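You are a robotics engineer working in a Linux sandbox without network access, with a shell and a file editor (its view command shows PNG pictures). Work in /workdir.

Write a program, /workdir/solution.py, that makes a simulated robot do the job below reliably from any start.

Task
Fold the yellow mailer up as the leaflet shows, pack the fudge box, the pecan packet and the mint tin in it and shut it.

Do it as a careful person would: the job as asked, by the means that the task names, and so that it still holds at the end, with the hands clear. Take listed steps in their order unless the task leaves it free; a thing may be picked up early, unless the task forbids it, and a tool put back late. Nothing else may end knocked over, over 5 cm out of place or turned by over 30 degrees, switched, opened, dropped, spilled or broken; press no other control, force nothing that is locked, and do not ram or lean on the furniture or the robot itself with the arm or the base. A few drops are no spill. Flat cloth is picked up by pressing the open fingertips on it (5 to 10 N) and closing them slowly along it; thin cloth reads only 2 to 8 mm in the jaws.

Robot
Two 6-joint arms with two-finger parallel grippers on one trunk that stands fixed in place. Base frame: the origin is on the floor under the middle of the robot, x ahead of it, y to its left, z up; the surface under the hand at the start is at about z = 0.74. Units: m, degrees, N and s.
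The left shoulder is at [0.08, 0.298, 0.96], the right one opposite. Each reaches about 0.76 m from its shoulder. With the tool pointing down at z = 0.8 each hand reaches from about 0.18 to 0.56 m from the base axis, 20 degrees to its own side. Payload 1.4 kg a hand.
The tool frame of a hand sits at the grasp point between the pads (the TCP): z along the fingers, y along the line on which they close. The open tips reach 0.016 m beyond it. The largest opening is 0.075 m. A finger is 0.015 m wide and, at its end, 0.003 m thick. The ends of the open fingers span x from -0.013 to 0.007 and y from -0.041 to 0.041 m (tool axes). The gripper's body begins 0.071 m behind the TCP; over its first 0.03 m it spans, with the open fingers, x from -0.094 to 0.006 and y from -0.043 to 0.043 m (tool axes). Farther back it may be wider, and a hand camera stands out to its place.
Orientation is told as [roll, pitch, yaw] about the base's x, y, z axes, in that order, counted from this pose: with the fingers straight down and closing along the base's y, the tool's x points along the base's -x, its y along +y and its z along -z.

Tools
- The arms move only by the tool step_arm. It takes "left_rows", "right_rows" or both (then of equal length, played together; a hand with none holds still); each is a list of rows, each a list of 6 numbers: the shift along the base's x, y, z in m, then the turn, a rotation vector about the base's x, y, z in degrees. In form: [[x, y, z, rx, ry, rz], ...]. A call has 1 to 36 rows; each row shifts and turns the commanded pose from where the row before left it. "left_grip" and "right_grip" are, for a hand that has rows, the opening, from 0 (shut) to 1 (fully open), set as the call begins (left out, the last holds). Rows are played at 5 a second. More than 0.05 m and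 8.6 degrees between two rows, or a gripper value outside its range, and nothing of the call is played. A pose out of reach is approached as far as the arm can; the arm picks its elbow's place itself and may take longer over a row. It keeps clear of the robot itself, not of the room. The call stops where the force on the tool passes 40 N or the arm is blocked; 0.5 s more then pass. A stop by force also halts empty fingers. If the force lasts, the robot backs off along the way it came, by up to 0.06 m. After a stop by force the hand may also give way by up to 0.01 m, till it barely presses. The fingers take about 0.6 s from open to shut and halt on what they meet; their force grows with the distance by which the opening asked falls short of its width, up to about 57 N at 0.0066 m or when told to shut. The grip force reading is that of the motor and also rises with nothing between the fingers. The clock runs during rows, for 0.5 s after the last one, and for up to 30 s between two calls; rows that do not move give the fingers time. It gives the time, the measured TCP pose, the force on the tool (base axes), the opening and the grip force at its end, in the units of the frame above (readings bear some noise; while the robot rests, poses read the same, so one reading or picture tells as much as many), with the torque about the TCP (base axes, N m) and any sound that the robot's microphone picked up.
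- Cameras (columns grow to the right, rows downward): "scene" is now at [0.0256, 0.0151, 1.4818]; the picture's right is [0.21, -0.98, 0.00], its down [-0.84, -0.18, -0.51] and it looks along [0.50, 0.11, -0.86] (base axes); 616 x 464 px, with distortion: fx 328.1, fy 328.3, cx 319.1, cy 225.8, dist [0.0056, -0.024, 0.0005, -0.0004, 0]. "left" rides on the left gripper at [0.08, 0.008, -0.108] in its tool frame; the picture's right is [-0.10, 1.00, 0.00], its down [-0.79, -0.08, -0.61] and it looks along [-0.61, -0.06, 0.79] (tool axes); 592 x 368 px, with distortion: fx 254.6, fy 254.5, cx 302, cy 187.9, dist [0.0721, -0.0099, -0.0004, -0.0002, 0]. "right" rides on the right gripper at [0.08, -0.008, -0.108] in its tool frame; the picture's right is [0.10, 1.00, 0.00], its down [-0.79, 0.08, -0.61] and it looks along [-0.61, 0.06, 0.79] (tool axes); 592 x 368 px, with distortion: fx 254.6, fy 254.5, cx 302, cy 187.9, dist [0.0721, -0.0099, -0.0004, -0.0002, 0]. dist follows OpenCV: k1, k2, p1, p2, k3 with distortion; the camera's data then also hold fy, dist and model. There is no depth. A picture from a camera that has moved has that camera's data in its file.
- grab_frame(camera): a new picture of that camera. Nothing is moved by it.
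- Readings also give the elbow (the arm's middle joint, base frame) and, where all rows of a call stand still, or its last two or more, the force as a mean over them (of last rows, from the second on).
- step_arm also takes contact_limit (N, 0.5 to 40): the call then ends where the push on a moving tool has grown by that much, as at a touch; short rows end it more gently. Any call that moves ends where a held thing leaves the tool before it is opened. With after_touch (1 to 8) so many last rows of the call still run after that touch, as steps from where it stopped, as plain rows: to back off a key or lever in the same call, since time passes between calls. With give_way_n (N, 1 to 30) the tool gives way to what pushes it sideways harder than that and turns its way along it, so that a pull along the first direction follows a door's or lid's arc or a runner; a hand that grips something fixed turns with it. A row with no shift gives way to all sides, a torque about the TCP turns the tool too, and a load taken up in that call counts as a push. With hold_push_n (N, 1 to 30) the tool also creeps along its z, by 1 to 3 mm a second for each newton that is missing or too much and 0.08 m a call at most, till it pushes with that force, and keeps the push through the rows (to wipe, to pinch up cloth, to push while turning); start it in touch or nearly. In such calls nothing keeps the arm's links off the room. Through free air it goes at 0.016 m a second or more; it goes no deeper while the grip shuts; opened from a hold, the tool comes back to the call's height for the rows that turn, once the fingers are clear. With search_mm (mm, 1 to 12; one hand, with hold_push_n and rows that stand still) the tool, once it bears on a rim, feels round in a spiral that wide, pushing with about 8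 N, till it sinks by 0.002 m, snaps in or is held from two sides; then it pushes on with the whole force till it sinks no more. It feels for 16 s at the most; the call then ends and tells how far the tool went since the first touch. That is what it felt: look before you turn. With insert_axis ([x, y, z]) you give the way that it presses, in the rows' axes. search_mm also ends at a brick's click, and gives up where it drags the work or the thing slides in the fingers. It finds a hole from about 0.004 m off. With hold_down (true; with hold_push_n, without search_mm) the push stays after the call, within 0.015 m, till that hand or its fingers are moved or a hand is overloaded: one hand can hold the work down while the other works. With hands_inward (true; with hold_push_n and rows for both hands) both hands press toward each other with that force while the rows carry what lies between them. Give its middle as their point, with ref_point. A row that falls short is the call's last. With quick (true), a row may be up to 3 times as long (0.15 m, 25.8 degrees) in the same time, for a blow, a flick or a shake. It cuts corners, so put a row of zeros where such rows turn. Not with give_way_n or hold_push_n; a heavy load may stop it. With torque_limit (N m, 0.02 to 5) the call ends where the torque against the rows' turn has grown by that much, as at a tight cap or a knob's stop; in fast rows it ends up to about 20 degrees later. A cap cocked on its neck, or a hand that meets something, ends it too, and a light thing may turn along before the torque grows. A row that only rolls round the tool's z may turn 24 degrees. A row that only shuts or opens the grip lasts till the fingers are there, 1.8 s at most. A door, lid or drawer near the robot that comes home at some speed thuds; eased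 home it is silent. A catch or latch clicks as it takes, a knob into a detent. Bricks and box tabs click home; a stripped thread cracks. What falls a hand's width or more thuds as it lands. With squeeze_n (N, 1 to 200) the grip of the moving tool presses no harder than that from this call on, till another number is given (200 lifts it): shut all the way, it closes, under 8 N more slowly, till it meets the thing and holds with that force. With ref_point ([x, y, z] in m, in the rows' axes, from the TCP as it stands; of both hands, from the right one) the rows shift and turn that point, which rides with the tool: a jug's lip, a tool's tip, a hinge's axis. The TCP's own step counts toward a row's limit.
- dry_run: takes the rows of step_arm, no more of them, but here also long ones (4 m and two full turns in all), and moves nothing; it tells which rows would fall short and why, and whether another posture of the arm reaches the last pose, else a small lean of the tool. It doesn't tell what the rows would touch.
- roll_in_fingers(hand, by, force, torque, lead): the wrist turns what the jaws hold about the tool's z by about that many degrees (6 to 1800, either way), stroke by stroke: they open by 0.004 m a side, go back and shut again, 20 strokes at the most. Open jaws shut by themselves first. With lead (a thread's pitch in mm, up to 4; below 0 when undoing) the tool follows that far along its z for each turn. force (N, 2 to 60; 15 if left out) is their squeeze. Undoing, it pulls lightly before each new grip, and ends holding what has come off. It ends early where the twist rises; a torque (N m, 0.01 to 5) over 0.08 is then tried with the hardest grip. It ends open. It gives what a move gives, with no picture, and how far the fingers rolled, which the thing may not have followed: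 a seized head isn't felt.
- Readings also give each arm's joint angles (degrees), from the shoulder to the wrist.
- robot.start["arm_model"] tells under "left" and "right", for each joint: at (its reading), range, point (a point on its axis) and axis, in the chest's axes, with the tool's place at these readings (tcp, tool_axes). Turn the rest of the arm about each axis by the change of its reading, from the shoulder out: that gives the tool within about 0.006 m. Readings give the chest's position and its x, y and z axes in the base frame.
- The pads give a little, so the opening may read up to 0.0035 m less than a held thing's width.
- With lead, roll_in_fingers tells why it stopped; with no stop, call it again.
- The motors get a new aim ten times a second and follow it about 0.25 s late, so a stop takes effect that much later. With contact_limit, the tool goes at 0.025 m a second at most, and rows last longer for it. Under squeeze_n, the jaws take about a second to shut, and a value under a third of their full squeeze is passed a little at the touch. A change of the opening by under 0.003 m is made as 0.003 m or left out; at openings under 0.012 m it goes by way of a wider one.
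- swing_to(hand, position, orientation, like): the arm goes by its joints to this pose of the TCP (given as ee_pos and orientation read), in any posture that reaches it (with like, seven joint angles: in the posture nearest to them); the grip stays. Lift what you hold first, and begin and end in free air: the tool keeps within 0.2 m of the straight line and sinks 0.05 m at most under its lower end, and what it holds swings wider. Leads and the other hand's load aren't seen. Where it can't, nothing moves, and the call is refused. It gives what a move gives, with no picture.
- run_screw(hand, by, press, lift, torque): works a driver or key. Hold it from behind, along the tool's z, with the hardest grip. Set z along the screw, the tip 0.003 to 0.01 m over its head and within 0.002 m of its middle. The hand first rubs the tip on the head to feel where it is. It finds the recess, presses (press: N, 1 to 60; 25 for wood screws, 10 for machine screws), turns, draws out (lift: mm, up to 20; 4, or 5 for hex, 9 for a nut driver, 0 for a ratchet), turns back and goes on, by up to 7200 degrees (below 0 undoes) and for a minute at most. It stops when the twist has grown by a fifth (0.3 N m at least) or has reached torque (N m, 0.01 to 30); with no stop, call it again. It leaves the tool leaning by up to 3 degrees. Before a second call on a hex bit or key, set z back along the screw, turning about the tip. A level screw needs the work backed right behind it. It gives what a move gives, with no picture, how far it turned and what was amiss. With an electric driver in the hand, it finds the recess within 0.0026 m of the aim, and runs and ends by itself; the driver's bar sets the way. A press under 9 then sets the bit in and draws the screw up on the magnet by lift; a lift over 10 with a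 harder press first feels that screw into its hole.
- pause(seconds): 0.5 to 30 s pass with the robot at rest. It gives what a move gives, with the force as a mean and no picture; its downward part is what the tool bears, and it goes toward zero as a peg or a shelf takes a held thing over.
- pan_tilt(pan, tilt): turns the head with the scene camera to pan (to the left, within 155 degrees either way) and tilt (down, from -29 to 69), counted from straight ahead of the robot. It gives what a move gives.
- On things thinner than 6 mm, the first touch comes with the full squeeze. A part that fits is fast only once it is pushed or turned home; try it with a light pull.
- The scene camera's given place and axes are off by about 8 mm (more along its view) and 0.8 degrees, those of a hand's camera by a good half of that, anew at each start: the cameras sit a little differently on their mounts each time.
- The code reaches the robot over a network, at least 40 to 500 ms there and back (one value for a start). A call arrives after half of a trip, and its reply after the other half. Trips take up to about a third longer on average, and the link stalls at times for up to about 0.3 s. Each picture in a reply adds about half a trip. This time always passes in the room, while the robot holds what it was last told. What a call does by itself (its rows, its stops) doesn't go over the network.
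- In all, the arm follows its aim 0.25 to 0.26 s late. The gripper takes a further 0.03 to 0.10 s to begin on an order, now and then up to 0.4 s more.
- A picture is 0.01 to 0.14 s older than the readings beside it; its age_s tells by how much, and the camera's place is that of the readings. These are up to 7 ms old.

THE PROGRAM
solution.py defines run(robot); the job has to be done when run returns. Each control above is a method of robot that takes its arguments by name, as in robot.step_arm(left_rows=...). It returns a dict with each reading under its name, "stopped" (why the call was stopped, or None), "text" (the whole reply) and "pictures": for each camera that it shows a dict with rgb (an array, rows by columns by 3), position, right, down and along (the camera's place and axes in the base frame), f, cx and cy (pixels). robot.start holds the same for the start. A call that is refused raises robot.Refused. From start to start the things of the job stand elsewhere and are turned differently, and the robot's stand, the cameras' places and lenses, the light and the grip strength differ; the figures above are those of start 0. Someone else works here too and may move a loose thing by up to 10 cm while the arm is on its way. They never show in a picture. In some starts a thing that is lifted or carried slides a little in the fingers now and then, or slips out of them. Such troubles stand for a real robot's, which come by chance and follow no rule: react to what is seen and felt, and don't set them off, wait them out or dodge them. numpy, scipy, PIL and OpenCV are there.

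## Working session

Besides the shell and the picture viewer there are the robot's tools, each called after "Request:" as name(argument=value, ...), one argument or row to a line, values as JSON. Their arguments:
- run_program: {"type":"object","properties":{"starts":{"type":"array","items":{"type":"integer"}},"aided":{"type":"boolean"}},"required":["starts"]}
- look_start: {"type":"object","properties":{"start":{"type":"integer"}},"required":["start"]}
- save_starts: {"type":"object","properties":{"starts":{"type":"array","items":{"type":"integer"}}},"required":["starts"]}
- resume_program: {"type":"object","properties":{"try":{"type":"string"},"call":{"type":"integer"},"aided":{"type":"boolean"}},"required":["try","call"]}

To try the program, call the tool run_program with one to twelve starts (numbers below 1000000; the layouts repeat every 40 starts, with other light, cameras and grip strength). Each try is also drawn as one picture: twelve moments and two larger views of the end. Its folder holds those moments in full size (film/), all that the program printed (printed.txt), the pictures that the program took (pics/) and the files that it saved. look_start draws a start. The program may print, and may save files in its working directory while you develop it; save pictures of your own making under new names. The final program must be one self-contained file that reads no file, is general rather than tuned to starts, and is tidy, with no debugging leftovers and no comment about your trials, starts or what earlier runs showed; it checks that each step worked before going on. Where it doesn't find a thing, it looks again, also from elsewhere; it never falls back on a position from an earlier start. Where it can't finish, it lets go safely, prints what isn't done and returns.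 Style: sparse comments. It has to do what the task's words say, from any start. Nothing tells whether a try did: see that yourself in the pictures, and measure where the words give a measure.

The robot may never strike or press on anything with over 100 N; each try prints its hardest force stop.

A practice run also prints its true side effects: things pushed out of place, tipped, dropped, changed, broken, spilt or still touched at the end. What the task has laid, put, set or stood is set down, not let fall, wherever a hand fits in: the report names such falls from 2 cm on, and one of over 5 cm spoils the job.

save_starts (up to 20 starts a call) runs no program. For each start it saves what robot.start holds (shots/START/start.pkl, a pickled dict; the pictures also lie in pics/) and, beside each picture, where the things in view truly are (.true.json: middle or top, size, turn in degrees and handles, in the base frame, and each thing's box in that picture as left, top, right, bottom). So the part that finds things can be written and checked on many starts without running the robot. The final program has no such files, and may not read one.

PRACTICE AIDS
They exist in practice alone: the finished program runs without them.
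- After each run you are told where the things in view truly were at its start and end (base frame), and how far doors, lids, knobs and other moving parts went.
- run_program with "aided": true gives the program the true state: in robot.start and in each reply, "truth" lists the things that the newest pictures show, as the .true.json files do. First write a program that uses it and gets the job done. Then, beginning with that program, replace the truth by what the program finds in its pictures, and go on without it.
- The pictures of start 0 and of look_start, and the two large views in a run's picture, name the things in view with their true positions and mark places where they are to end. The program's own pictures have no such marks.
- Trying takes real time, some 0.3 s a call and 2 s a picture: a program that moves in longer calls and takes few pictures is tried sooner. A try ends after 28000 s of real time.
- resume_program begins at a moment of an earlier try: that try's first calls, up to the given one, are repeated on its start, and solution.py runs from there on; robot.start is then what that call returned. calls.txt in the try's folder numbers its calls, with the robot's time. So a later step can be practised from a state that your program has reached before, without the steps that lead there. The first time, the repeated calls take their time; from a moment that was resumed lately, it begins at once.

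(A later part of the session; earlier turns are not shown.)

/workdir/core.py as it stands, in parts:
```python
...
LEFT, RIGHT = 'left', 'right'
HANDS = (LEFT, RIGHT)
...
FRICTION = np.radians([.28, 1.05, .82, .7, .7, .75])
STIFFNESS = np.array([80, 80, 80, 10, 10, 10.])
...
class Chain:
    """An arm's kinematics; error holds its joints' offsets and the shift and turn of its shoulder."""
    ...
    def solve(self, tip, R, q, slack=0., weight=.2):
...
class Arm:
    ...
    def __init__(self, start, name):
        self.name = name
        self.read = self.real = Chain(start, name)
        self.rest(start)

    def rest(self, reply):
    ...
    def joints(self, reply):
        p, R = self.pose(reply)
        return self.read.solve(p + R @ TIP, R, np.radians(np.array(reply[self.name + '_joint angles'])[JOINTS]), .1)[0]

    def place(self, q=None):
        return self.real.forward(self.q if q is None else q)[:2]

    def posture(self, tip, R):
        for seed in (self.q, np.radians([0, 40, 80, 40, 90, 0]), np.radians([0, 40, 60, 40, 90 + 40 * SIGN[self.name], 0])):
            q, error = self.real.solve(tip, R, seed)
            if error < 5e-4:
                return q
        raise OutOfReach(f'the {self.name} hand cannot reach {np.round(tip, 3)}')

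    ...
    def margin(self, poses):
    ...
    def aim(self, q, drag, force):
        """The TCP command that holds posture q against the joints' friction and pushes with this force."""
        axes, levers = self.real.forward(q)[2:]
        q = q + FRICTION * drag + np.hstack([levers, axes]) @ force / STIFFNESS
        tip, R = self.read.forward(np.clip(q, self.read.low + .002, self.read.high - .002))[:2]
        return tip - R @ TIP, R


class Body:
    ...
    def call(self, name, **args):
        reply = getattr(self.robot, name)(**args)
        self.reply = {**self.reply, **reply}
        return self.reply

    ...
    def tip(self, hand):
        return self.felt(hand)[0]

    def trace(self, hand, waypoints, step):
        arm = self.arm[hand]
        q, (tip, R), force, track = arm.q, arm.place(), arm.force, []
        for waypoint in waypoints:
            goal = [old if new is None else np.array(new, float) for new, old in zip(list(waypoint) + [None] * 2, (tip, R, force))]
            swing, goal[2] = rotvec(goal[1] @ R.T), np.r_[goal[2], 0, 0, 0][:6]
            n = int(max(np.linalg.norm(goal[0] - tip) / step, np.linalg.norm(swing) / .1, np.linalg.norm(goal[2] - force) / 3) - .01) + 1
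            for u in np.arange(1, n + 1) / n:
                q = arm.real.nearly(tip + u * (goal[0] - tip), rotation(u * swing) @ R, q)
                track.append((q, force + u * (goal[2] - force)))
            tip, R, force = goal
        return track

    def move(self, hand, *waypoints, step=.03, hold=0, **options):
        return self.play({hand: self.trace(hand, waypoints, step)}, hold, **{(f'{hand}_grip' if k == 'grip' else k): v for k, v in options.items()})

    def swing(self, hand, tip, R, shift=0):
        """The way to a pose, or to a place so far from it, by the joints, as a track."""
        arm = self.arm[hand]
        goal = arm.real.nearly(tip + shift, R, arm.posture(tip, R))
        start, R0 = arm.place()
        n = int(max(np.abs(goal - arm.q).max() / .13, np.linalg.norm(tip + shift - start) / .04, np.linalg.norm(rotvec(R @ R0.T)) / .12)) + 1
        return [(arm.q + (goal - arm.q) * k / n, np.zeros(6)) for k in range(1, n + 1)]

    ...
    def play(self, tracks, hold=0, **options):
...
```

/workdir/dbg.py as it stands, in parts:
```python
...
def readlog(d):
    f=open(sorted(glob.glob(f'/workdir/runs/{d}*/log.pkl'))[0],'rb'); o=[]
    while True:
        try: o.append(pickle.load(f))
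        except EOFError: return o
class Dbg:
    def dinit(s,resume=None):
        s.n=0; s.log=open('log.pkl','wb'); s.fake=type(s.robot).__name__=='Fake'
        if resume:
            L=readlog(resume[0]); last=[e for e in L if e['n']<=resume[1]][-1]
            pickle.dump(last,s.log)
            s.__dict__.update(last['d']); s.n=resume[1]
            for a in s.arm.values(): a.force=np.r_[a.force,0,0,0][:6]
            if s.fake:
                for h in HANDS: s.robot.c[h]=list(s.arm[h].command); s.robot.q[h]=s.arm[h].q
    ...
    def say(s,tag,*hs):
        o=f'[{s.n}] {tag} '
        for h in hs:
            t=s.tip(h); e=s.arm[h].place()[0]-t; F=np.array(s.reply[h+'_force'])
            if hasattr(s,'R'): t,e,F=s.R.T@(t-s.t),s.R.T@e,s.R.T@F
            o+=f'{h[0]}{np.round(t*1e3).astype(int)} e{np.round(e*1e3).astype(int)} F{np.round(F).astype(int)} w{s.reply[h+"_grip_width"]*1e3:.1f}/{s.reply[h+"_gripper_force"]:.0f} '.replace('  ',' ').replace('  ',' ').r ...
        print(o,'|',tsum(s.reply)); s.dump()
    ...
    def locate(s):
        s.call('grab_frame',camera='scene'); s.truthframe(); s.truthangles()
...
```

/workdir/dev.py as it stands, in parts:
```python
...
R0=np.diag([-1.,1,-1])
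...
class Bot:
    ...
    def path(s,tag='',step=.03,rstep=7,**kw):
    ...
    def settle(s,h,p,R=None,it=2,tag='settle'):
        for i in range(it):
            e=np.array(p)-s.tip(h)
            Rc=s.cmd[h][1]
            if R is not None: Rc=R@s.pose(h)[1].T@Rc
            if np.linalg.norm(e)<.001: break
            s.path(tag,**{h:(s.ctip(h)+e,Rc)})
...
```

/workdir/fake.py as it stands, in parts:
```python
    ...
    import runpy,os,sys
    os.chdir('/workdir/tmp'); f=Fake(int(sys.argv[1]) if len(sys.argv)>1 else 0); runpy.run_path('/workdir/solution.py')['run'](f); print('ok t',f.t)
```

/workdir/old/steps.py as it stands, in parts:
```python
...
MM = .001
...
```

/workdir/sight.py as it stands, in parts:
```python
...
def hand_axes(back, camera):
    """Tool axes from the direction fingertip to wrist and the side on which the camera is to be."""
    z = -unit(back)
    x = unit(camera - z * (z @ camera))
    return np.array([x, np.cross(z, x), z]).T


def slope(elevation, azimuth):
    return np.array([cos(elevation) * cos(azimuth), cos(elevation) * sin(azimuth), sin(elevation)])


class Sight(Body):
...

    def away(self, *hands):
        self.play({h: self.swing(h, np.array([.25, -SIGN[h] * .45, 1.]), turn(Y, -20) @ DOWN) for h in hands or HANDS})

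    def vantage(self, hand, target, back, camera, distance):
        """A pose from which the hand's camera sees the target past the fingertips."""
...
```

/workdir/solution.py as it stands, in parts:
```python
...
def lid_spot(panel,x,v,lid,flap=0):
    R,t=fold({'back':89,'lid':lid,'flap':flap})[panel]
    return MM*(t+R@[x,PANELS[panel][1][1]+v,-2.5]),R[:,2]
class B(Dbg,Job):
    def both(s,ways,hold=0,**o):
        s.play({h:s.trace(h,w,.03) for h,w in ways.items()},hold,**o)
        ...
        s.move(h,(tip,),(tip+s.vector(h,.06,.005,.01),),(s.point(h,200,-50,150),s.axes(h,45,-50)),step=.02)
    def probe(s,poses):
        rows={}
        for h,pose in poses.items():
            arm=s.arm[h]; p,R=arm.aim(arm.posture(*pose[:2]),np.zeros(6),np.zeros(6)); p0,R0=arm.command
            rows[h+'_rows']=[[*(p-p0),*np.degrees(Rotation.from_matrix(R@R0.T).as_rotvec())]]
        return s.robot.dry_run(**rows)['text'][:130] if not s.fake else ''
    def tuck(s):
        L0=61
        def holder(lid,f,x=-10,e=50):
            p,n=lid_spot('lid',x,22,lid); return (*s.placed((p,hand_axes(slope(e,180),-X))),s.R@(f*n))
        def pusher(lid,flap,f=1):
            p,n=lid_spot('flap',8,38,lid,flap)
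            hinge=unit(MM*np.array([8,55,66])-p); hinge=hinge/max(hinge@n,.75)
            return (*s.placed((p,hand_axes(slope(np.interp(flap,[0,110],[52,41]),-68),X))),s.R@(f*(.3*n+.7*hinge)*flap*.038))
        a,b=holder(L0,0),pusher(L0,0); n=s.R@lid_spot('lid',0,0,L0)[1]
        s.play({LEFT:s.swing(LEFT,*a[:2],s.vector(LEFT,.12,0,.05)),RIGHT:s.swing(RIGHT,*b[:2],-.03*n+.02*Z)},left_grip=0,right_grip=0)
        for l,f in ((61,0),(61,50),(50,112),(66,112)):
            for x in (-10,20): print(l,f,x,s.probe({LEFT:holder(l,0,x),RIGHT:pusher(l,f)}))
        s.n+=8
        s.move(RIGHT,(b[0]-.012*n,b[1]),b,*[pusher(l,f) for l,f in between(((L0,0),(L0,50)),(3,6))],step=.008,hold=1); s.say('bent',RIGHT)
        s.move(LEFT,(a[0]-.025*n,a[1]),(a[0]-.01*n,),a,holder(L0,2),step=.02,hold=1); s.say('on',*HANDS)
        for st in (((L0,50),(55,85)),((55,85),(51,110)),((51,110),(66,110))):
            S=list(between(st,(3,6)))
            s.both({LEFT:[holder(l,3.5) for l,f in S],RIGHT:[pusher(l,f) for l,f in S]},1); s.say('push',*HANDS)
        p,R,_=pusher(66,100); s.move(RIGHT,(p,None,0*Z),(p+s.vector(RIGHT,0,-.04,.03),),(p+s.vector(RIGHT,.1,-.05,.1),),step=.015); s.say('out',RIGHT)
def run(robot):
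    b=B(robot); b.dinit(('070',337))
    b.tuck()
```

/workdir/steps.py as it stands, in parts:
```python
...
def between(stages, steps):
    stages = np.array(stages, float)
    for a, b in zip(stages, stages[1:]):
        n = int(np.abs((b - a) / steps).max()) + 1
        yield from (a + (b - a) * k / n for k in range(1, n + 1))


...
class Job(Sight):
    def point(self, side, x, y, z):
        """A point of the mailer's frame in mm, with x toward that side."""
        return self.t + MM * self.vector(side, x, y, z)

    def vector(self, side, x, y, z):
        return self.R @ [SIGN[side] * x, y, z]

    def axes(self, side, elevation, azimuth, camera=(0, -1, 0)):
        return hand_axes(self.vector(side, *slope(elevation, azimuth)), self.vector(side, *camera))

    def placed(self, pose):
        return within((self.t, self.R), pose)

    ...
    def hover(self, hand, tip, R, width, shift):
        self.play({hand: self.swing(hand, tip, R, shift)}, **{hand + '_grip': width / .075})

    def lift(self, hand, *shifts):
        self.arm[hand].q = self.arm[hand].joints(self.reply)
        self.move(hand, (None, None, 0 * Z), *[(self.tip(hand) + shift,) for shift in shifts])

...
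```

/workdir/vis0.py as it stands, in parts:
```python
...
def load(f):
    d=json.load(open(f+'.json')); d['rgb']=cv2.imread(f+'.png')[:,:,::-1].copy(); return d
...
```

```bash
cd /workdir; python3 - <<'E'
s=open('core.py').read()
s=s.replace("""        self.read = self.real = Chain(start, name)
""","""        self.read = self.real = Chain(start, name)
        self.bias = np.zeros(3)
""")
s=s.replace("""        q = q + FRICTION * drag + np.hstack([levers, axes]) @ force / STIFFNESS
""","""        J = np.hstack([levers, axes])
        q = q + FRICTION * drag + J @ force / STIFFNESS + levers @ np.linalg.solve(levers.T @ levers + 1e-4 * np.eye(3), self.bias)
""")
s=s.replace("""    def trace(self, hand""","""    def settle(self, *hands):
        \"\"\"In free air: adds to the aim what the fingertips are short of it.\"\"\"
        for h in hands:
            arm = self.arm[h]
            arm.bias = np.clip(arm.bias + arm.place()[0] - self.tip(h), -.012, .012)

    def trace(self, hand""")
open('core.py','w').write(s)
s=open('sight.py').read()
s=s.replace("""    def away(self, *hands):
""","""    def away(self, *hands):
        for h in hands or HANDS:
            self.arm[h].bias = np.zeros(3)
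""")
open('sight.py','w').write(s)
s=open('dbg.py').read()
s=s.replace("a.force=np.r_[a.force,0,0,0][:6]","a.force=np.r_[a.force,0,0,0][:6]; a.bias=getattr(a,'bias',np.zeros(3))")
open('dbg.py','w').write(s)
s=open('solution.py').read()
s=s[:s.index("    def probe")]+'''    def tuck(s):
        L0=61
        def holder(lid,f):
            p,n=lid_spot('lid',-5,13,lid); return (*s.placed((p,hand_axes(slope(50,180),-X))),s.R@(f*np.array([0,-.35,-1])))
        def pusher(lid,flap,f=1):
            p,n=lid_spot('flap',5,38,lid,flap)
            return (*s.placed((p,hand_axes(slope(np.interp(flap,[0,80],[52,41]),-68),X))),s.R@(f*(n*(1.5+.032*flap)+Z*np.interp(flap,[70,90,110],[0,1.2,.3]))))
        a,b=holder(L0,0),pusher(L0,0,0); n=s.R@lid_spot('lid',0,0,L0)[1]
        s.play({LEFT:s.swing(LEFT,*a[:2],.025*Z),RIGHT:s.swing(RIGHT,*b[:2],-.025*n)},2,left_grip=0,right_grip=0); s.say('hover',*HANDS)
        s.settle(*HANDS)
        s.both({LEFT:[(a[0]+.015*Z,a[1]),(a[0]+.006*Z,),a,holder(L0,1)],RIGHT:[(b[0]-.017*n,b[1]),(b[0]-.01*n,),(b[0]-.004*n,),b]},1); s.say('on',*HANDS)
        for st in (((L0,0),(86,0)),((86,0),(86,45),(80,76)),((80,76),(70,93)),((70,93),(60,104)),((60,104),(52,112)),((52,112),(66,110))):
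            S=list(between(st,(3,6)))
            s.both({LEFT:[holder(l,2+f/30) for l,f in S],RIGHT:[pusher(l,f) for l,f in S]},1); s.say('push',*HANDS)
        p,R,_=pusher(66,100); s.both({RIGHT:[(p,None,0*Z),(p+s.vector(RIGHT,0,-.02,.01),)],LEFT:[(None,None,-6*Z)]}); s.say('out',*HANDS)
        p=s.point(RIGHT,5,-38,66)
        s.move(RIGHT,(s.point(RIGHT,5,-70,135),),(p+.065*Z,s.axes(RIGHT,60,-60,(1,0,0))),step=.02); s.say('over',RIGHT)
        s.move(RIGHT,(p+.003*Z,),(None,None,-8*Z),step=.008,hold=2); s.say('shut',*HANDS)
        s.lift(LEFT,.06*Z); s.lift(RIGHT,.01*Z,.06*Z); s.say('lifted',*HANDS)
        s.away(); s.locate(); s.call('pause',seconds=5); s.say('end')
def run(robot):
    b=B(robot); b.dinit(('070',337))
    b.tuck()
'''
open('solution.py','w').write(s)
E
python3 fake.py | tail -1
```

```text
ok t 35.2
```

Request:
resume_program(
  try="070_start0",
  call=337,
  aided=true,
)

```text
start 0: the program ran to its end; ended at 733 s after 16 calls; force stops 0; side effects: none; picture: runs/072_start0/film.png
truly, at the start (base frame, m): yellow mailer middle [0.4, 0.108, 0.741], turned -89.0 degrees; fudge box middle [0.301, 0.407, 0.749], turned -158.0 degrees; yellow mailer inside top [0.404, 0.108, 0.743], turned -89.0 degrees; pecan packet middle [0.553, 0.327, 0.748], turned -106.0 degrees; mint tin middle [0.438, -0.321, 0.748], turned 178.0 degrees; yellow mailer right front ear middle [0.317, -0.007, 0.741], turned to -0.0 degrees (shut 90.0, open 0.0); yellow mailer left front ear middle [0.313, 0.22, 0.741], turned to -0.0 degrees (shut 90.0, open 0.0); yellow mailer right outer wall middle [0.402, -0.018, 0.741], turned to -0.0 degrees (shut 90.0, open 0.0); yellow mailer front wall middle [0.314, 0.106, 0.741], turned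 to 0.0 degrees (shut 90.0, open 0.0); yellow mailer right wall top middle [0.403, -0.054, 0.741], turned to 0.0 degrees (shut 90.0, open 0.0); yellow mailer left wall top middle [0.398, 0.27, 0.741], turned to 0.0 degrees (shut 90.0, open 0.0); yellow mailer right inner wall middle [0.403, -0.089, 0.741], turned to 0.0 degrees (shut 90.0, open 0.0); yellow mailer left inner wall middle [0.397, 0.305, 0.741], turned to 0.0 degrees (shut 90.0, open 0.0); yellow mailer left outer wall middle [0.398, 0.234, 0.741], turned to -0.0 degrees (shut 90.0, open 0.0); yellow mailer left back ear middle [0.483, 0.223, 0.741], turned to 0.0 degrees (shut 90.0, open 0.0); yellow mailer right back ear middle [0.487, -0.004, 0.741], turned to 0.0 degrees (shut 90.0, open 0.0)
truly, at the end (base frame, m): yellow mailer middle [0.434, -0.006, 0.741], turned -85.0 degrees; pecan packet middle [0.435, -0.014, 0.769], turned -173.0 degrees; mint tin middle [0.431, -0.012, 0.786], turned -170.0 degrees
truly, parts that move: yellow mailer right front ear turns from 90 (shut) to 0 (open) degrees: -0 at the start, -0 to -0 on the way, -0 at the end; yellow mailer left front ear turns from 90 (shut) to 0 (open) degrees: -0 at the start, -0 to -0 on the way, -0 at the end; yellow mailer right outer wall turns from 90 (shut) to 0 (open) degrees: -0 at the start, -0 to 89.6 on the way, 89.6 at the end; yellow mailer front wall turns from 90 (shut) to 0 (open) degrees: 0 at the start, 0 to 91.2 on the way, 90.8 at the end; yellow mailer right wall top turns from 90 (shut) to 0 (open) degrees: 0 at the start, 0 to 87.3 on the way, 87.3 at the end; yellow mailer left wall top turns from 90 (shut) to 0 (open) degrees: 0 at the start, 0 to 86.6 on the way, 86.6 at the end; yellow mailer right inner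 wall turns from 90 (shut) to 0 (open) degrees: 0 at the start, 0 to 92.1 on the way, 92.1 at the end; yellow mailer left inner wall turns from 90 (shut) to 0 (open) degrees: 0 at the start, 0 to 92.8 on the way, 92.8 at the end
-4 40 99] e[-1 5 1] F[-1 -2 0] w0.0/42 r[5 -57 157] e[0 2 4] F[-1 1 0] w0.0/43  | M[0.419, -0.008, 0.741] y-89 t0 F=90 B=91 lo=89.6 lt=86.6 li=92.7 ro=89.6 rt=87.3 ri=92.1 L=61 lw=88 rw=88 
[339] on l[-2 48 80] e[-3 -3 -5] F[0 0 2] w0.0/42 r[6 -65 142] e[-1 -2 -3] F[0 1 1] w0.0/43  | M[0.419, -0.008, 0.741] y-89 t0 F=90 B=91 lo=89.6 lt=86.6 li=92.7 ro=89.6 rt=87.3 ri=92.1 L=62 lw=88 rw=88 
[340] push l[0 46 77] e[-5 -3 -7] F[-2 2 7] w0.0/42 r[9 -87 81] e[-4 0 0] F[0 0 2] w0.0/42  | M[0.419, -0.008, 0.741] y-89 t0 F=90 B=91 lo=89.6 lt=86.6 li=92.7 ro=89.6 rt=87.3 ri=92.1 L=84 lw=89 rw=89 T=2 
[341] push l[-4 50 77] e[-1 -7 -6] F[-1 2 5] w0.0/42 r[12 -67 55] e[-7 1 -2] F[1 -7 6] w0.0/43  | M[0.43, -0.006, 0.741] y-86 t0 F=91 B=91 lo=89.6 lt=86.6 li=92.7 ro=89.6 rt=87.3 ri=92.1 L=87 lw=89 rw=89 T=40 
[342] push l[-5 49 77] e[0 -5 -3] F[0 1 3] w0.0/41 r[6 -42 84] e[-1 -15 -15] F[0 0 0] w0.0/42  | M[0.434, -0.005, 0.741] y-85 t0 F=91 B=91 lo=89.6 lt=86.6 li=92.8 ro=89.6 rt=87.3 ri=92.1 L=88 lw=89 rw=89 T=19 
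[343] push l[-5 49 76] e[0 -4 -1] F[-1 0 6] w0.0/42 r[7 -32 100] e[-2 -16 -15] F[-1 0 0] w0.0/42  | M[0.434, -0.005, 0.741] y-85 t0 F=91 B=91 lo=89.6 lt=86.6 li=92.8 ro=89.6 rt=87.3 ri=92.1 L=88 lw=89 rw=89 T=19 
[344] push l[-6 49 76] e[1 -3 0] F[0 0 5] w0.0/42 r[9 -24 111] e[-4 -16 -15] F[0 1 -1] w0.0/43  | M[0.434, -0.005, 0.741] y-85 t0 F=91 B=91 lo=89.6 lt=86.6 li=92.8 ro=89.6 rt=87.3 ri=92.1 L=88 lw=89 rw=89 T=19 
[345] push l[-5 50 77] e[0 -5 -3] F[-1 4 9] w0.0/41 r[8 -27 92] e[-3 -19 -19] F[1 0 1] w0.0/43  | M[0.434, -0.005, 0.741] y-85 t0 F=91 B=91 lo=89.6 lt=86.6 li=92.8 ro=89.6 rt=87.3 ri=92.1 L=88 lw=89 rw=89 T=19 
[346] out l[-5 51 77] e[0 -6 -3] F[0 2 8] w0.0/42 r[1 -69 90] e[4 -3 -6] F[-1 1 0] w0.0/43  | M[0.434, -0.005, 0.741] y-85 t0 F=91 B=91 lo=89.6 lt=86.6 li=92.8 ro=89.6 rt=87.3 ri=92.1 L=88 lw=89 rw=89 T=19 
[347] over r[3 -29 139] e[2 -9 -8] F[2 -1 0] w0.0/43  | M[0.434, -0.005, 0.741] y-85 t0 F=91 B=91 lo=89.6 lt=86.6 li=92.8 ro=89.6 rt=87.3 ri=92.1 L=88 lw=89 rw=89 T=19 
[348] shut l[-5 51 77] e[0 -7 -3] F[0 2 8] w0.0/42 r[8 -39 72] e[-3 1 -3] F[1 -3 14] w0.0/43  | M[0.434, -0.006, 0.741] y-85 t0 F=91 B=91 lo=89.6 lt=86.6 li=92.8 ro=89.6 rt=87.3 ri=92.1 L=88 lw=89 rw=89 T=15 
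[350] lifted l[-4 56 143] e[-1 -5 -6] F[-1 1 -1] w0.0/42 r[7 -34 138] e[1 -4 -6] F[1 -1 0] w0.0/43  | M[0.434, -0.006, 0.741] y-85 t0 F=91 B=91 lo=89.6 lt=86.6 li=92.8 ro=89.6 rt=87.3 ri=92.1 L=67 lw=89 rw=89 T=15 
[353] end  | M[0.434, -0.006, 0.741] y-85 t0
```

```bash
cd /workdir; python3 - <<'E'
s=open('solution.py').read()
s=s[:s.index("    def tuck")]+'''    def tuck(s):
        L0=61
        def pusher(lid,flap,f=1):
            p,n=lid_spot('flap',0,42,lid,flap)
            return (*s.placed((p,hand_axes(slope(np.interp(flap,[0,80],[52,41]),-68),X))),s.R@(f*(n*np.interp(flap,[0,20,80,100,110],[1.5,3.5,5.5,5.5,4.8])+Z*np.interp(flap,[80,90,110],[0,1.2,.3]))))
        a=s.placed((MM*np.array([22,86,3]),hand_axes(slope(66,180),-X))); b=pusher(L0,0,0); n=s.R@lid_spot('lid',0,0,L0)[1]
        print(s.arm[LEFT].margin([a]))
        s.hover(LEFT,*a,0,s.vector(LEFT,.03,.01,.1)); s.move(LEFT,(a[0]+s.vector(LEFT,.005,.005,.015),a[1]),a,(None,None,-12*Z),step=.015,hold=1); s.say('planted',LEFT)
        s.hover(RIGHT,*b[:2],0,-.025*n); s.move(RIGHT,b,step=.01)
        for st in (((L0,0),(86,0)),((86,0),(86,41),(84,61)),((84,61),(80,77)),((80,77),(70,93)),((70,93),(60,103)),((60,103),(53,108)),((53,108),(65,108))):
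            s.move(RIGHT,*[pusher(l,f) for l,f in between(st,(3,6))],hold=1); s.say('push',*HANDS)
        p,R,_=pusher(65,100); s.move(RIGHT,(p,None,0*Z),(p+s.vector(RIGHT,0,-.02,.01),)); s.say('out',RIGHT)
        p=s.point(RIGHT,5,-38,68)
        s.move(RIGHT,(s.point(RIGHT,5,-70,135),),(p+.065*Z,s.axes(RIGHT,60,-60,(1,0,0))),step=.02); s.say('over',RIGHT)
        s.move(RIGHT,(p+.003*Z,),(None,None,-8*Z),step=.008,hold=2); s.say('shut',RIGHT)
        s.lift(RIGHT,.01*Z,.06*Z); s.say('lifted',RIGHT); s.lift(LEFT,s.vector(LEFT,.03,.01,.1))
        s.away(); s.locate(); s.call('pause',seconds=5); s.say('end')
def run(robot):
    b=B(robot); b.dinit(('070',337))
    b.tuck()
'''
open('solution.py','w').write(s)
E
python3 fake.py | sed -n '1p;$p'
```

```text
21.903734916875717
ok t 44.099999999999994
```

Request:
resume_program(
  try="070_start0",
  call=337,
  aided=true,
)

```text
start 0: the program crashed; ended at 705 s after 3 calls; force stops 0; side effects: none; picture: runs/073_start0/film.png
truly, at the start (base frame, m): yellow mailer middle [0.4, 0.108, 0.741], turned -89.0 degrees; fudge box middle [0.301, 0.407, 0.749], turned -158.0 degrees; yellow mailer inside top [0.404, 0.108, 0.743], turned -89.0 degrees; pecan packet middle [0.553, 0.327, 0.748], turned -106.0 degrees; mint tin middle [0.438, -0.321, 0.748], turned 178.0 degrees; yellow mailer right front ear middle [0.317, -0.007, 0.741], turned to -0.0 degrees (shut 90.0, open 0.0); yellow mailer left front ear middle [0.313, 0.22, 0.741], turned to -0.0 degrees (shut 90.0, open 0.0); yellow mailer right outer wall middle [0.402, -0.018, 0.741], turned to -0.0 degrees (shut 90.0, open 0.0); yellow mailer front wall middle [0.314, 0.106, 0.741], turned to 0.0 degrees (shut 90.0, open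 0.0); yellow mailer right wall top middle [0.403, -0.054, 0.741], turned to 0.0 degrees (shut 90.0, open 0.0); yellow mailer left wall top middle [0.398, 0.27, 0.741], turned to 0.0 degrees (shut 90.0, open 0.0); yellow mailer right inner wall middle [0.403, -0.089, 0.741], turned to 0.0 degrees (shut 90.0, open 0.0); yellow mailer left inner wall middle [0.397, 0.305, 0.741], turned to 0.0 degrees (shut 90.0, open 0.0); yellow mailer left outer wall middle [0.398, 0.234, 0.741], turned to -0.0 degrees (shut 90.0, open 0.0); yellow mailer left back ear middle [0.483, 0.223, 0.741], turned to 0.0 degrees (shut 90.0, open 0.0); yellow mailer right back ear middle [0.487, -0.004, 0.741], turned to 0.0 degrees (shut 90.0, open 0.0)
truly, at the end (base frame, m): yellow mailer middle [0.419, -0.008, 0.741], turned -89.0 degrees; pecan packet middle [0.424, -0.016, 0.769], turned -177.0 degrees; mint tin middle [0.42, -0.013, 0.786], turned -173.0 degrees; yellow mailer back wall middle [0.472, -0.007, 0.774], turned to 91.2 degrees (shut 90.0, open 0.0); yellow mailer tuck flap middle [0.353, -0.009, 0.868], turned to -0.1 degrees (shut 90.0, open 0.0); yellow mailer lid middle [0.425, -0.008, 0.831], turned to 61.2 degrees (shut 90.0, open 0.0); yellow mailer right inner wall middle [0.421, -0.094, 0.775], turned to 92.1 degrees (shut 90.0, open 0.0); yellow mailer right lid wing middle [0.416, -0.091, 0.81], turned to 88.5 degrees (shut 90.0, open 0.0); yellow mailer left outer wall middle [0.417, 0.086, 0.774], turned to 89.6 degrees (shut 90.0, open 0.0); yellow mailer left lid wing middle [0.412, 0.075, 0.81], turned to 88.5 degrees (shut 90.0, open 0.0); yellow mailer left wall top middle [0.417, 0.082, 0.807], turned to 86.6 degrees (shut 90.0, open 0.0); yellow mailer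 front wall middle [0.364, -0.009, 0.774], turned to 89.5 degrees (shut 90.0, open 0.0); leaflet middle [0.806, 0.205, 0.873], turned -84.0 degrees
truly, parts that move: yellow mailer right front ear turns from 90 (shut) to 0 (open) degrees: -0 at the start, -0 to -0 on the way, -0 at the end; yellow mailer left front ear turns from 90 (shut) to 0 (open) degrees: -0 at the start, -0 to -0 on the way, -0 at the end; yellow mailer right outer wall turns from 90 (shut) to 0 (open) degrees: -0 at the start, -0 to 89.6 on the way, 89.6 at the end; yellow mailer front wall turns from 90 (shut) to 0 (open) degrees: 0 at the start, 0 to 89.5 on the way, 89.5 at the end; yellow mailer right wall top turns from 90 (shut) to 0 (open) degrees: 0 at the start, 0 to 87.3 on the way, 87.3 at the end; yellow mailer left wall top turns from 90 (shut) to 0 (open) degrees: 0 at the start, 0 to 86.6 on the way, 86.6 at the end; yellow mailer right inner wall turns from 90 (shut) to 0 (open) degrees: 0 at the start, 0 to 92.1 on the way, 92.1 at the end; yellow mailer left inner wall turns from 90 (shut) to 0 (open) degrees: 0 at the start, 0 to 92.7 on the way, 92.7 at the end
21.903734916875717
[339] planted l[17 81 6] e[5 5 -3] F[-1 -1 18] w0.0/42  | M[0.419, -0.008, 0.741] y-89 t0 F=90 B=91 lo=89.6 lt=86.6 li=92.7 ro=89.6 rt=87.3 ri=92.1 L=61 lw=88 rw=88 
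  <340> right hand out of reach, approached as far as the arm can: row 14 (row 14: the arm would meet the other arm; short by 0.031 m and 4.0 degrees)
Traceback (most recent call last):
  File "solution.py", line 63, in run
    b.tuck()
    ~~~~~~^^
  File "solution.py", line 52, in tuck
    s.hover(RIGHT,*b[:2],0,-.025*n); s.move(RIGHT,b,step=.01)
    ~~~~~~~^^^^^^^^^^^^^^^^^^^^^^^^
  File "/workdir/steps.py", line 75, in hover
    self.play({hand: self.swing(hand, tip, R, shift)}, **{hand + '_grip': width / .075})
    ~~~~~~~~~^^^^^^^^^^^^^^^^^^^^^^^^^^^^^^^^^^^^^^^^^^^^^^^^^^^^^^^^^^^^^^^^^^^^^^^^^^^
  File "/workdir/core.py", line 258, in play
    raise Trouble(self.reply['stopped'] or 'a move fell short')
core.Trouble: a move fell short
```

```bash
cd /workdir; cat > tmp/l.py <<'E'
import sys; sys.path.insert(0,'/workdir')
from dbg import *
from steps import *
L=readlog(sys.argv[1]); e=L[-1]; d=e['d']; print(e['n'],len(e['args']['right_rows']) if e['args'] and 'right_rows' in e['args'] else '')
for h in HANDS:
    a=d['arm'][h]; q=a.joints(d['reply']); tip,R=a.place(q)
    print(h,np.degrees(q).round(),'tip',tip.round(3),'z',R[:,2].round(2),'x',R[:,0].round(2),'wrist',(tip-.2*R[:,2]).round(3),'elbow',d['reply'][h+'_elbow'])
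E
python3 tmp/l.py 073; python3 tmp/l.py 069; python3 tmp/l.py 068; ls runs/073_start0/film; python3 -c "
import pickle;m=pickle.load(open('/workdir/shots/0/start.pkl','rb'))['arm_model']['left'];print(m)"
```

```text
340 14
left [ 34.  70.  47.  51.  71. -54.] tip [ 0.511 -0.011  0.746] z [ 0.01 -0.39 -0.92] x [-0.05  0.92 -0.39] wrist [0.509 0.067 0.93 ] elbow [0.283, 0.1519, 1.0521]
right [ 50.  14. 112.  26. 106. -48.] tip [ 0.384 -0.027  0.905] z [ 0.54  0.22 -0.81] x [ 0.11 -0.98 -0.19] wrist [ 0.276 -0.071  1.068] elbow [0.1131, -0.2379, 1.2171]
332 19
left [ 27.  51.  51.  62.  64. -58.] tip [0.514 0.038 0.884] z [ 0.03 -0.5  -0.87] x [-0.07  0.87 -0.5 ] wrist [0.507 0.137 1.058] elbow [0.262, 0.199, 1.126]
right [ 34.  55.  19.  85.  95. -61.] tip [ 0.529 -0.03   1.   ] z [ 0.39  0.16 -0.91] x [ 0.08 -0.99 -0.14] wrist [ 0.45  -0.062  1.181] elbow [0.257, -0.1672, 1.11]
313 21
left [ 36.  21. 105.  25. 109.  28.] tip [0.444 0.089 0.874] z [ 0.56  0.01 -0.83] x [-0.83  0.01 -0.56] wrist [0.331 0.087 1.039] elbow [0.1519, 0.234, 1.2071]
right [ 33.  22. 104.  28. 108.  26.] tip [ 0.447 -0.081  0.873] z [ 0.57  0.   -0.82] x [-0.82 -0.03 -0.57] wrist [ 0.333 -0.082  1.037] elbow [0.1602, -0.2341, 1.2039]
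00_694s.png
01_694s.png
02_694s.png
03_694s.png
04_694s.png
05_694s.png
06_694s.png
07_694s.png
08_694s.png
09_705s.png
10_705s.png
11_705s.png
{'at': [6.95, 1.54, 0.0, 95.68, 82.62, 90.46, 6.57], 'range': [[-148.0, 173.0], [-88.0, 118.0], [0.0, 0.0], [2.0, 175.0], [-88.0, 88.0], [2.0, 178.0], [-118.0, 118.0]], 'point': [[0.06, 0.3, -0.0409], [0.0799, 0.2976, 0.0], [0.0799, 0.2976, 0.0], [0.0869, 0.2967, 0.2639], [0.3357, 0.2664, 0.2926], [0.3751, 0.2616, 0.2187], [0.336, 0.2667, 0.1833]], 'axis': [[0.0, 0.0, -1.0], [0.121, 0.9927, 0.0], [0.0, 0.0, 0.0], [0.121, 0.9927, 0.0], [0.121, 0.9927, 0.0], [0.9927, -0.121, 0.0026], [-0.0036, -0.0077, 1.0]], 'slides': [False, False, False, False, False, False, False], 'tcp': [0.2925, 0.268, 0.0522], 'tool_axes': [[-1.0, 0.0067, -0.0035], [0.0067, 0.9999, 0.0077], [0.0036, 0.0077, -1.0]]}
```

View /workdir/runs/073_start0/film.png

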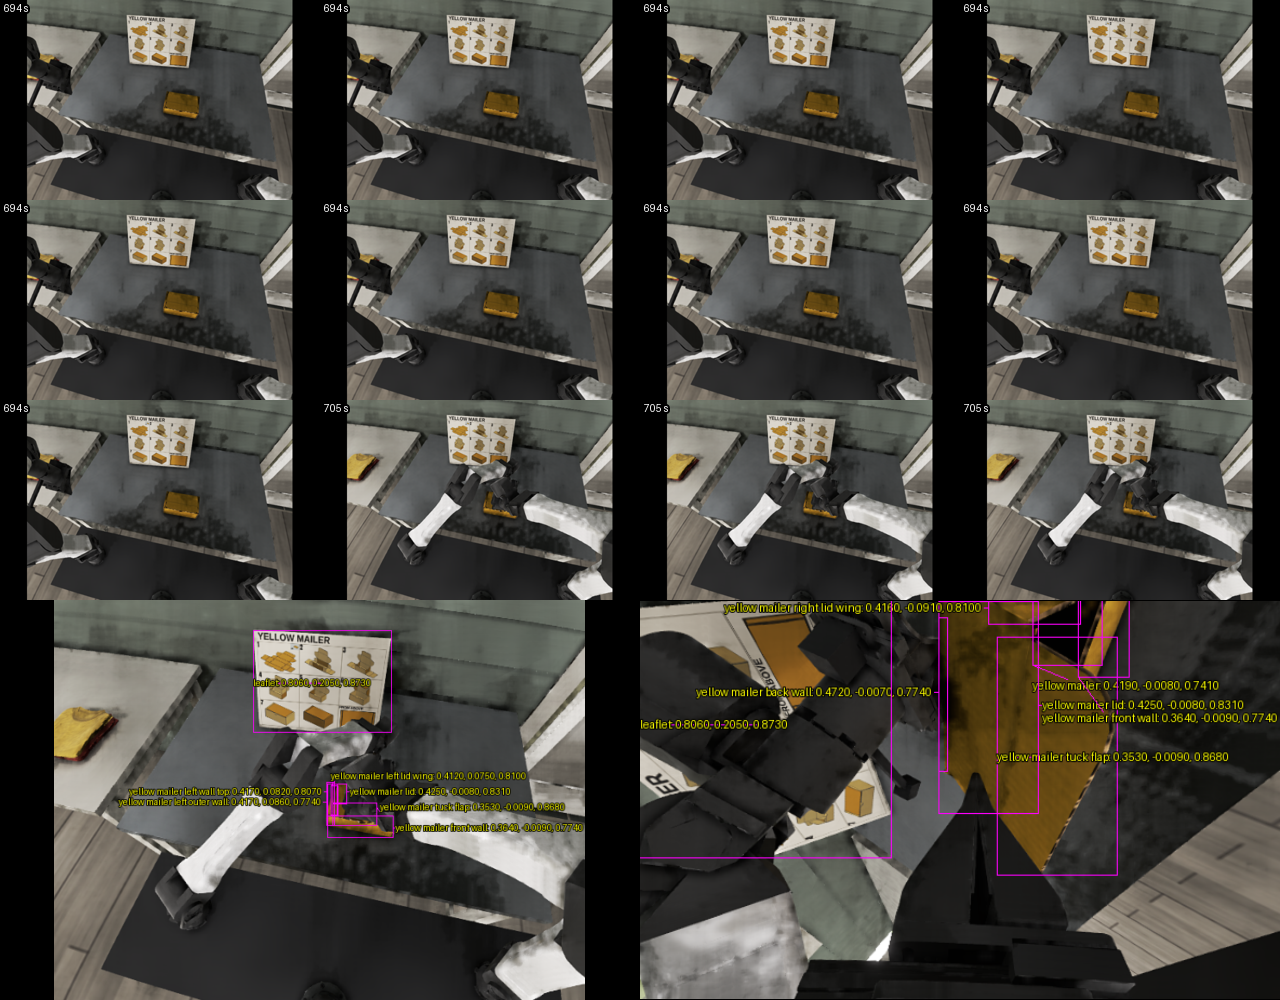

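```bash
cd /workdir; python3 - <<'E'
s=open('solution.py').read()
s=s.replace("hand_axes(slope(np.interp(flap,[0,80],[52,41]),-68),X)","hand_axes(slope(np.interp(flap,[0,80],[50,34]),-60),np.array([.3,-1,0]))")
s=s.replace("lid_spot('flap',0,42,lid,flap)","lid_spot('flap',5,42,lid,flap); p=p-.003*n")
s=s.replace("    def tuck(s):","""    def probe(s,poses):
        rows={}
        for h,pose in poses.items():
            arm=s.arm[h]; p,R=arm.aim(arm.posture(*pose[:2]),np.zeros(6),np.zeros(6)); p0,R0=arm.command
            rows[h+'_rows']=[[*(p-p0),*np.degrees(Rotation.from_matrix(R@R0.T).as_rotvec())]]
        s.n+=1
        return s.robot.dry_run(**rows)['text'][:130] if not s.fake else ''
    def tuck(s):""")
a=s.index("        print(s.arm[LEFT].margin([a]))"); b=s.index("        s.hover(RIGHT")
s=s[:a]+"""        print(s.arm[RIGHT].margin([pusher(l,f)[:2] for l,f in ((61,0),(86,0),(84,61),(80,77),(53,108))]))
        for l,f in ((61,0),(53,108)):
            p,R,_=pusher(l,f); print(l,f,s.probe({RIGHT:(p+.08*Y,R)}))
"""+s[b:]
s=s.replace("s.axes(RIGHT,60,-60,(1,0,0))","s.axes(RIGHT,55,-45)").replace("('070',337)","('073',339)")
open('solution.py','w').write(s)
E
python3 fake.py | sed -n '1p;$p'
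```

```text
13.256960667565675
ok t 36.7
```

Request:
resume_program(
  try="073_start0",
  call=339,
  aided=true,
)

```text
start 0: the program ran to its end; ended at 742 s after 19 calls; force stops 0; side effects: none; picture: runs/074_start0/film.png
truly, at the start (base frame, m): yellow mailer middle [0.4, 0.108, 0.741], turned -89.0 degrees; fudge box middle [0.301, 0.407, 0.749], turned -158.0 degrees; yellow mailer inside top [0.404, 0.108, 0.743], turned -89.0 degrees; pecan packet middle [0.553, 0.327, 0.748], turned -106.0 degrees; mint tin middle [0.438, -0.321, 0.748], turned 178.0 degrees; yellow mailer right front ear middle [0.317, -0.007, 0.741], turned to -0.0 degrees (shut 90.0, open 0.0); yellow mailer left front ear middle [0.313, 0.22, 0.741], turned to -0.0 degrees (shut 90.0, open 0.0); yellow mailer right outer wall middle [0.402, -0.018, 0.741], turned to -0.0 degrees (shut 90.0, open 0.0); yellow mailer front wall middle [0.314, 0.106, 0.741], turned to 0.0 degrees (shut 90.0, open 0.0); yellow mailer right wall top middle [0.403, -0.054, 0.741], turned to 0.0 degrees (shut 90.0, open 0.0); yellow mailer left wall top middle [0.398, 0.27, 0.741], turned to 0.0 degrees (shut 90.0, open 0.0); yellow mailer right inner wall middle [0.403, -0.089, 0.741], turned to 0.0 degrees (shut 90.0, open 0.0); yellow mailer left inner wall middle [0.397, 0.305, 0.741], turned to 0.0 degrees (shut 90.0, open 0.0); yellow mailer left outer wall middle [0.398, 0.234, 0.741], turned to -0.0 degrees (shut 90.0, open 0.0); yellow mailer left back ear middle [0.483, 0.223, 0.741], turned to 0.0 degrees (shut 90.0, open 0.0); yellow mailer right back ear middle [0.487, -0.004, 0.741], turned to 0.0 degrees (shut 90.0, open 0.0)
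truly, at the end (base frame, m): pecan packet middle [0.427, -0.016, 0.769], turned -176.0 degrees; mint tin middle [0.423, -0.012, 0.786], turned -173.0 degrees
truly, parts that move: yellow mailer right front ear turns from 90 (shut) to 0 (open) degrees: -0 at the start, -0 to -0 on the way, -0 at the end; yellow mailer left front ear turns from 90 (shut) to 0 (open) degrees: -0 at the start, -0 to -0 on the way, -0 at the end; yellow mailer right outer wall turns from 90 (shut) to 0 (open) degrees: -0 at the start, -0 to 89.6 on the way, 89.6 at the end; yellow mailer front wall turns from 90 (shut) to 0 (open) degrees: 0 at the start, 0 to 91.2 on the way, 90.7 at the end; yellow mailer right wall top turns from 90 (shut) to 0 (open) degrees: 0 at the start, 0 to 87.3 on the way, 87.3 at the end; yellow mailer left wall top turns from 90 (shut) to 0 (open) degrees: 0 at the start, 0 to 86.6 on the way, 86.6 at the end; yellow mailer right inner wall turns from 90 (shut) to 0 (open) degrees: 0 at the start, 0 to 92.1 on the way, 92.1 at the end; yellow mailer left inner wall turns from 90 (shut) to 0 (open) degrees: 0 at the start, 0 to 92.8 on the way, 92.8 at the end
13.256960667565675
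61 0 right hand would fall short: row 1 (row 1: the arm would meet the other arm; short by 0.047 m and 2.0 degrees; no clear posture re
53 108 right hand would fall short: row 1 (row 1: the arm would meet the other arm; short by 0.022 m and 2.0 degrees; no clear posture re
[344] push l[17 81 6] e[5 5 -3] F[-1 -1 17] w0.0/42 r[11 -94 79] e[-6 4 6] F[-1 1 2] w0.0/42  | M[0.419, -0.008, 0.741] y-89 t0 F=90 B=91 lo=89.6 lt=86.6 li=92.7 ro=89.6 rt=87.3 ri=92.1 L=86 lw=89 rw=89 T=3 
[345] push l[17 81 6] e[5 5 -3] F[-2 1 19] w0.0/42 r[13 -77 46] e[-8 0 3] F[1 -4 5] w0.0/42  | M[0.423, -0.008, 0.742] y-89 t0 F=91 B=91 lo=89.6 lt=86.6 li=92.7 ro=89.6 rt=87.3 ri=92.1 L=87 lw=89 rw=89 T=46 
[346] push l[17 81 6] e[5 5 -3] F[-1 2 17] w0.0/42 r[12 -74 44] e[-7 5 7] F[2 -7 6] w0.0/43  | M[0.423, -0.008, 0.742] y-89 t0 F=91 B=91 lo=89.6 lt=86.6 li=92.7 ro=89.6 rt=87.3 ri=92.1 L=86 lw=89 rw=89 T=51 
[347] push l[17 81 6] e[5 5 -3] F[-1 0 18] w0.0/42 r[8 -61 64] e[-3 0 1] F[0 -6 0] w0.0/42  | M[0.423, -0.008, 0.742] y-89 t0 F=91 B=91 lo=89.6 lt=86.6 li=92.7 ro=89.6 rt=87.3 ri=92.1 L=87 lw=89 rw=89 T=41 
[348] push l[17 81 6] e[5 5 -3] F[-1 0 17] w0.0/42 r[5 -42 91] e[0 -11 -9] F[0 -3 0] w0.0/42  | M[0.423, -0.008, 0.741] y-89 t0 F=91 B=91 lo=89.6 lt=86.6 li=92.7 ro=89.6 rt=87.3 ri=92.1 L=80 lw=89 rw=89 T=24 
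[349] push l[17 81 6] e[5 5 -3] F[-1 1 17] w0.0/41 r[5 -40 99] e[0 -7 -6] F[-1 -3 0] w0.0/42  | M[0.423, -0.008, 0.741] y-88 t0 F=91 B=91 lo=89.6 lt=86.6 li=92.7 ro=89.6 rt=87.3 ri=92.1 L=75 lw=89 rw=89 T=24 
[350] push l[17 81 6] e[5 5 -3] F[0 0 18] w0.0/42 r[5 -43 78] e[0 -7 -6] F[1 -4 3] w0.0/42  | M[0.423, -0.008, 0.741] y-88 t0 F=91 B=91 lo=89.6 lt=86.6 li=92.8 ro=89.6 rt=87.3 ri=92.1 L=87 lw=89 rw=89 T=24 
[351] out r[3 -74 87] e[2 -2 -4] F[-1 0 0] w0.0/42  | M[0.423, -0.008, 0.741] y-89 t0 F=91 B=91 lo=89.6 lt=86.6 li=92.8 ro=89.6 rt=87.3 ri=92.1 L=78 lw=89 rw=89 T=24 
[352] over r[5 -32 135] e[0 -6 -2] F[0 -1 1] w0.0/42  | M[0.423, -0.008, 0.741] y-89 t0 F=91 B=91 lo=89.6 lt=86.6 li=92.8 ro=89.6 rt=87.3 ri=92.1 L=65 lw=89 rw=89 T=24 
[353] shut r[8 -48 70] e[-3 10 1] F[4 -3 16] w0.0/42  | M[0.423, -0.008, 0.741] y-89 t0 F=91 B=91 lo=89.6 lt=86.6 li=92.8 ro=89.6 rt=87.3 ri=92.1 L=87 lw=89 rw=89 T=23 
[354] lifted r[2 -42 138] e[6 -6 -8] F[1 0 -1] w0.0/43  | M[0.423, -0.008, 0.741] y-89 t0 F=91 B=91 lo=89.6 lt=86.6 li=92.8 ro=89.6 rt=87.3 ri=92.1 L=66 lw=89 rw=89 T=23 
[358] end  | M[0.422, -0.008, 0.741] y-88 t0
```

```bash
cd /workdir; python3 - <<'E'
s=open('solution.py').read()
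s=s[:s.index("    def tuck")]+'''    def tuck(s):
        s.t=s.t+s.R@[0,.004,0]
        R=s.R@hand_axes(slope(57,-75),np.array([.25,-1,0]))
        at=lambda y,z,f=0:(s.point(RIGHT,5,y,z),R,s.vector(RIGHT,0,f,0))
        s.move(RIGHT,at(-90,150),at(-125,130),at(-125,88),step=.02); s.say('before',RIGHT)
        for w in (at(-102,84,1.5),at(-90,68,3),at(-76,54,4),at(-60,46,5)):
            s.move(RIGHT,w,step=.006,hold=1); s.say('edge',RIGHT)
        s.move(RIGHT,at(-85,60),at(-115,85),step=.012); s.say('back',RIGHT)
        def pusher(lid,flap,f=1):
            p,n=lid_spot('flap',5,42,lid,flap); p=p-.003*n
            return (*s.placed((p,hand_axes(slope(36,-60),np.array([.3,-1,0])))),s.R@(f*(n*np.interp(flap,[53,108],[.5,4.6])+Z*np.interp(flap,[70,90,110],[0,.8,.3]))))
        s.move(RIGHT,(s.point(RIGHT,5,-115,125),pusher(58,50)[1]),pusher(58,40,0),step=.015); s.say('at',RIGHT)
        for st in (((58,45),(57,85)),((57,85),(52,108)),((52,108),(65,108))):
            s.move(RIGHT,*[pusher(l,f) for l,f in between(st,(3,6))],hold=1); s.say('push',RIGHT)
        p,R,_=pusher(65,100); s.move(RIGHT,(p,None,0*Z),(p+s.vector(RIGHT,0,-.02,.01),)); s.say('out',RIGHT)
        p=s.point(RIGHT,5,-38,68)
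        s.move(RIGHT,(s.point(RIGHT,5,-70,135),),(p+.065*Z,s.axes(RIGHT,55,-45)),step=.02); s.say('over',RIGHT)
        s.move(RIGHT,(p+.003*Z,),(None,None,-8*Z),step=.008,hold=2); s.say('shut',RIGHT)
        s.lift(RIGHT,.01*Z,.06*Z); s.say('lifted',RIGHT); s.lift(LEFT,s.vector(LEFT,.03,.01,.1))
        s.away(); s.locate(); s.call('pause',seconds=5); s.say('end')
def run(robot):
    b=B(robot); b.dinit(('074',354))
    b.tuck()
'''
open('solution.py','w').write(s)
E
python3 fake.py | sed -n '$p'
```

```text
ok t 37.400000000000006
```

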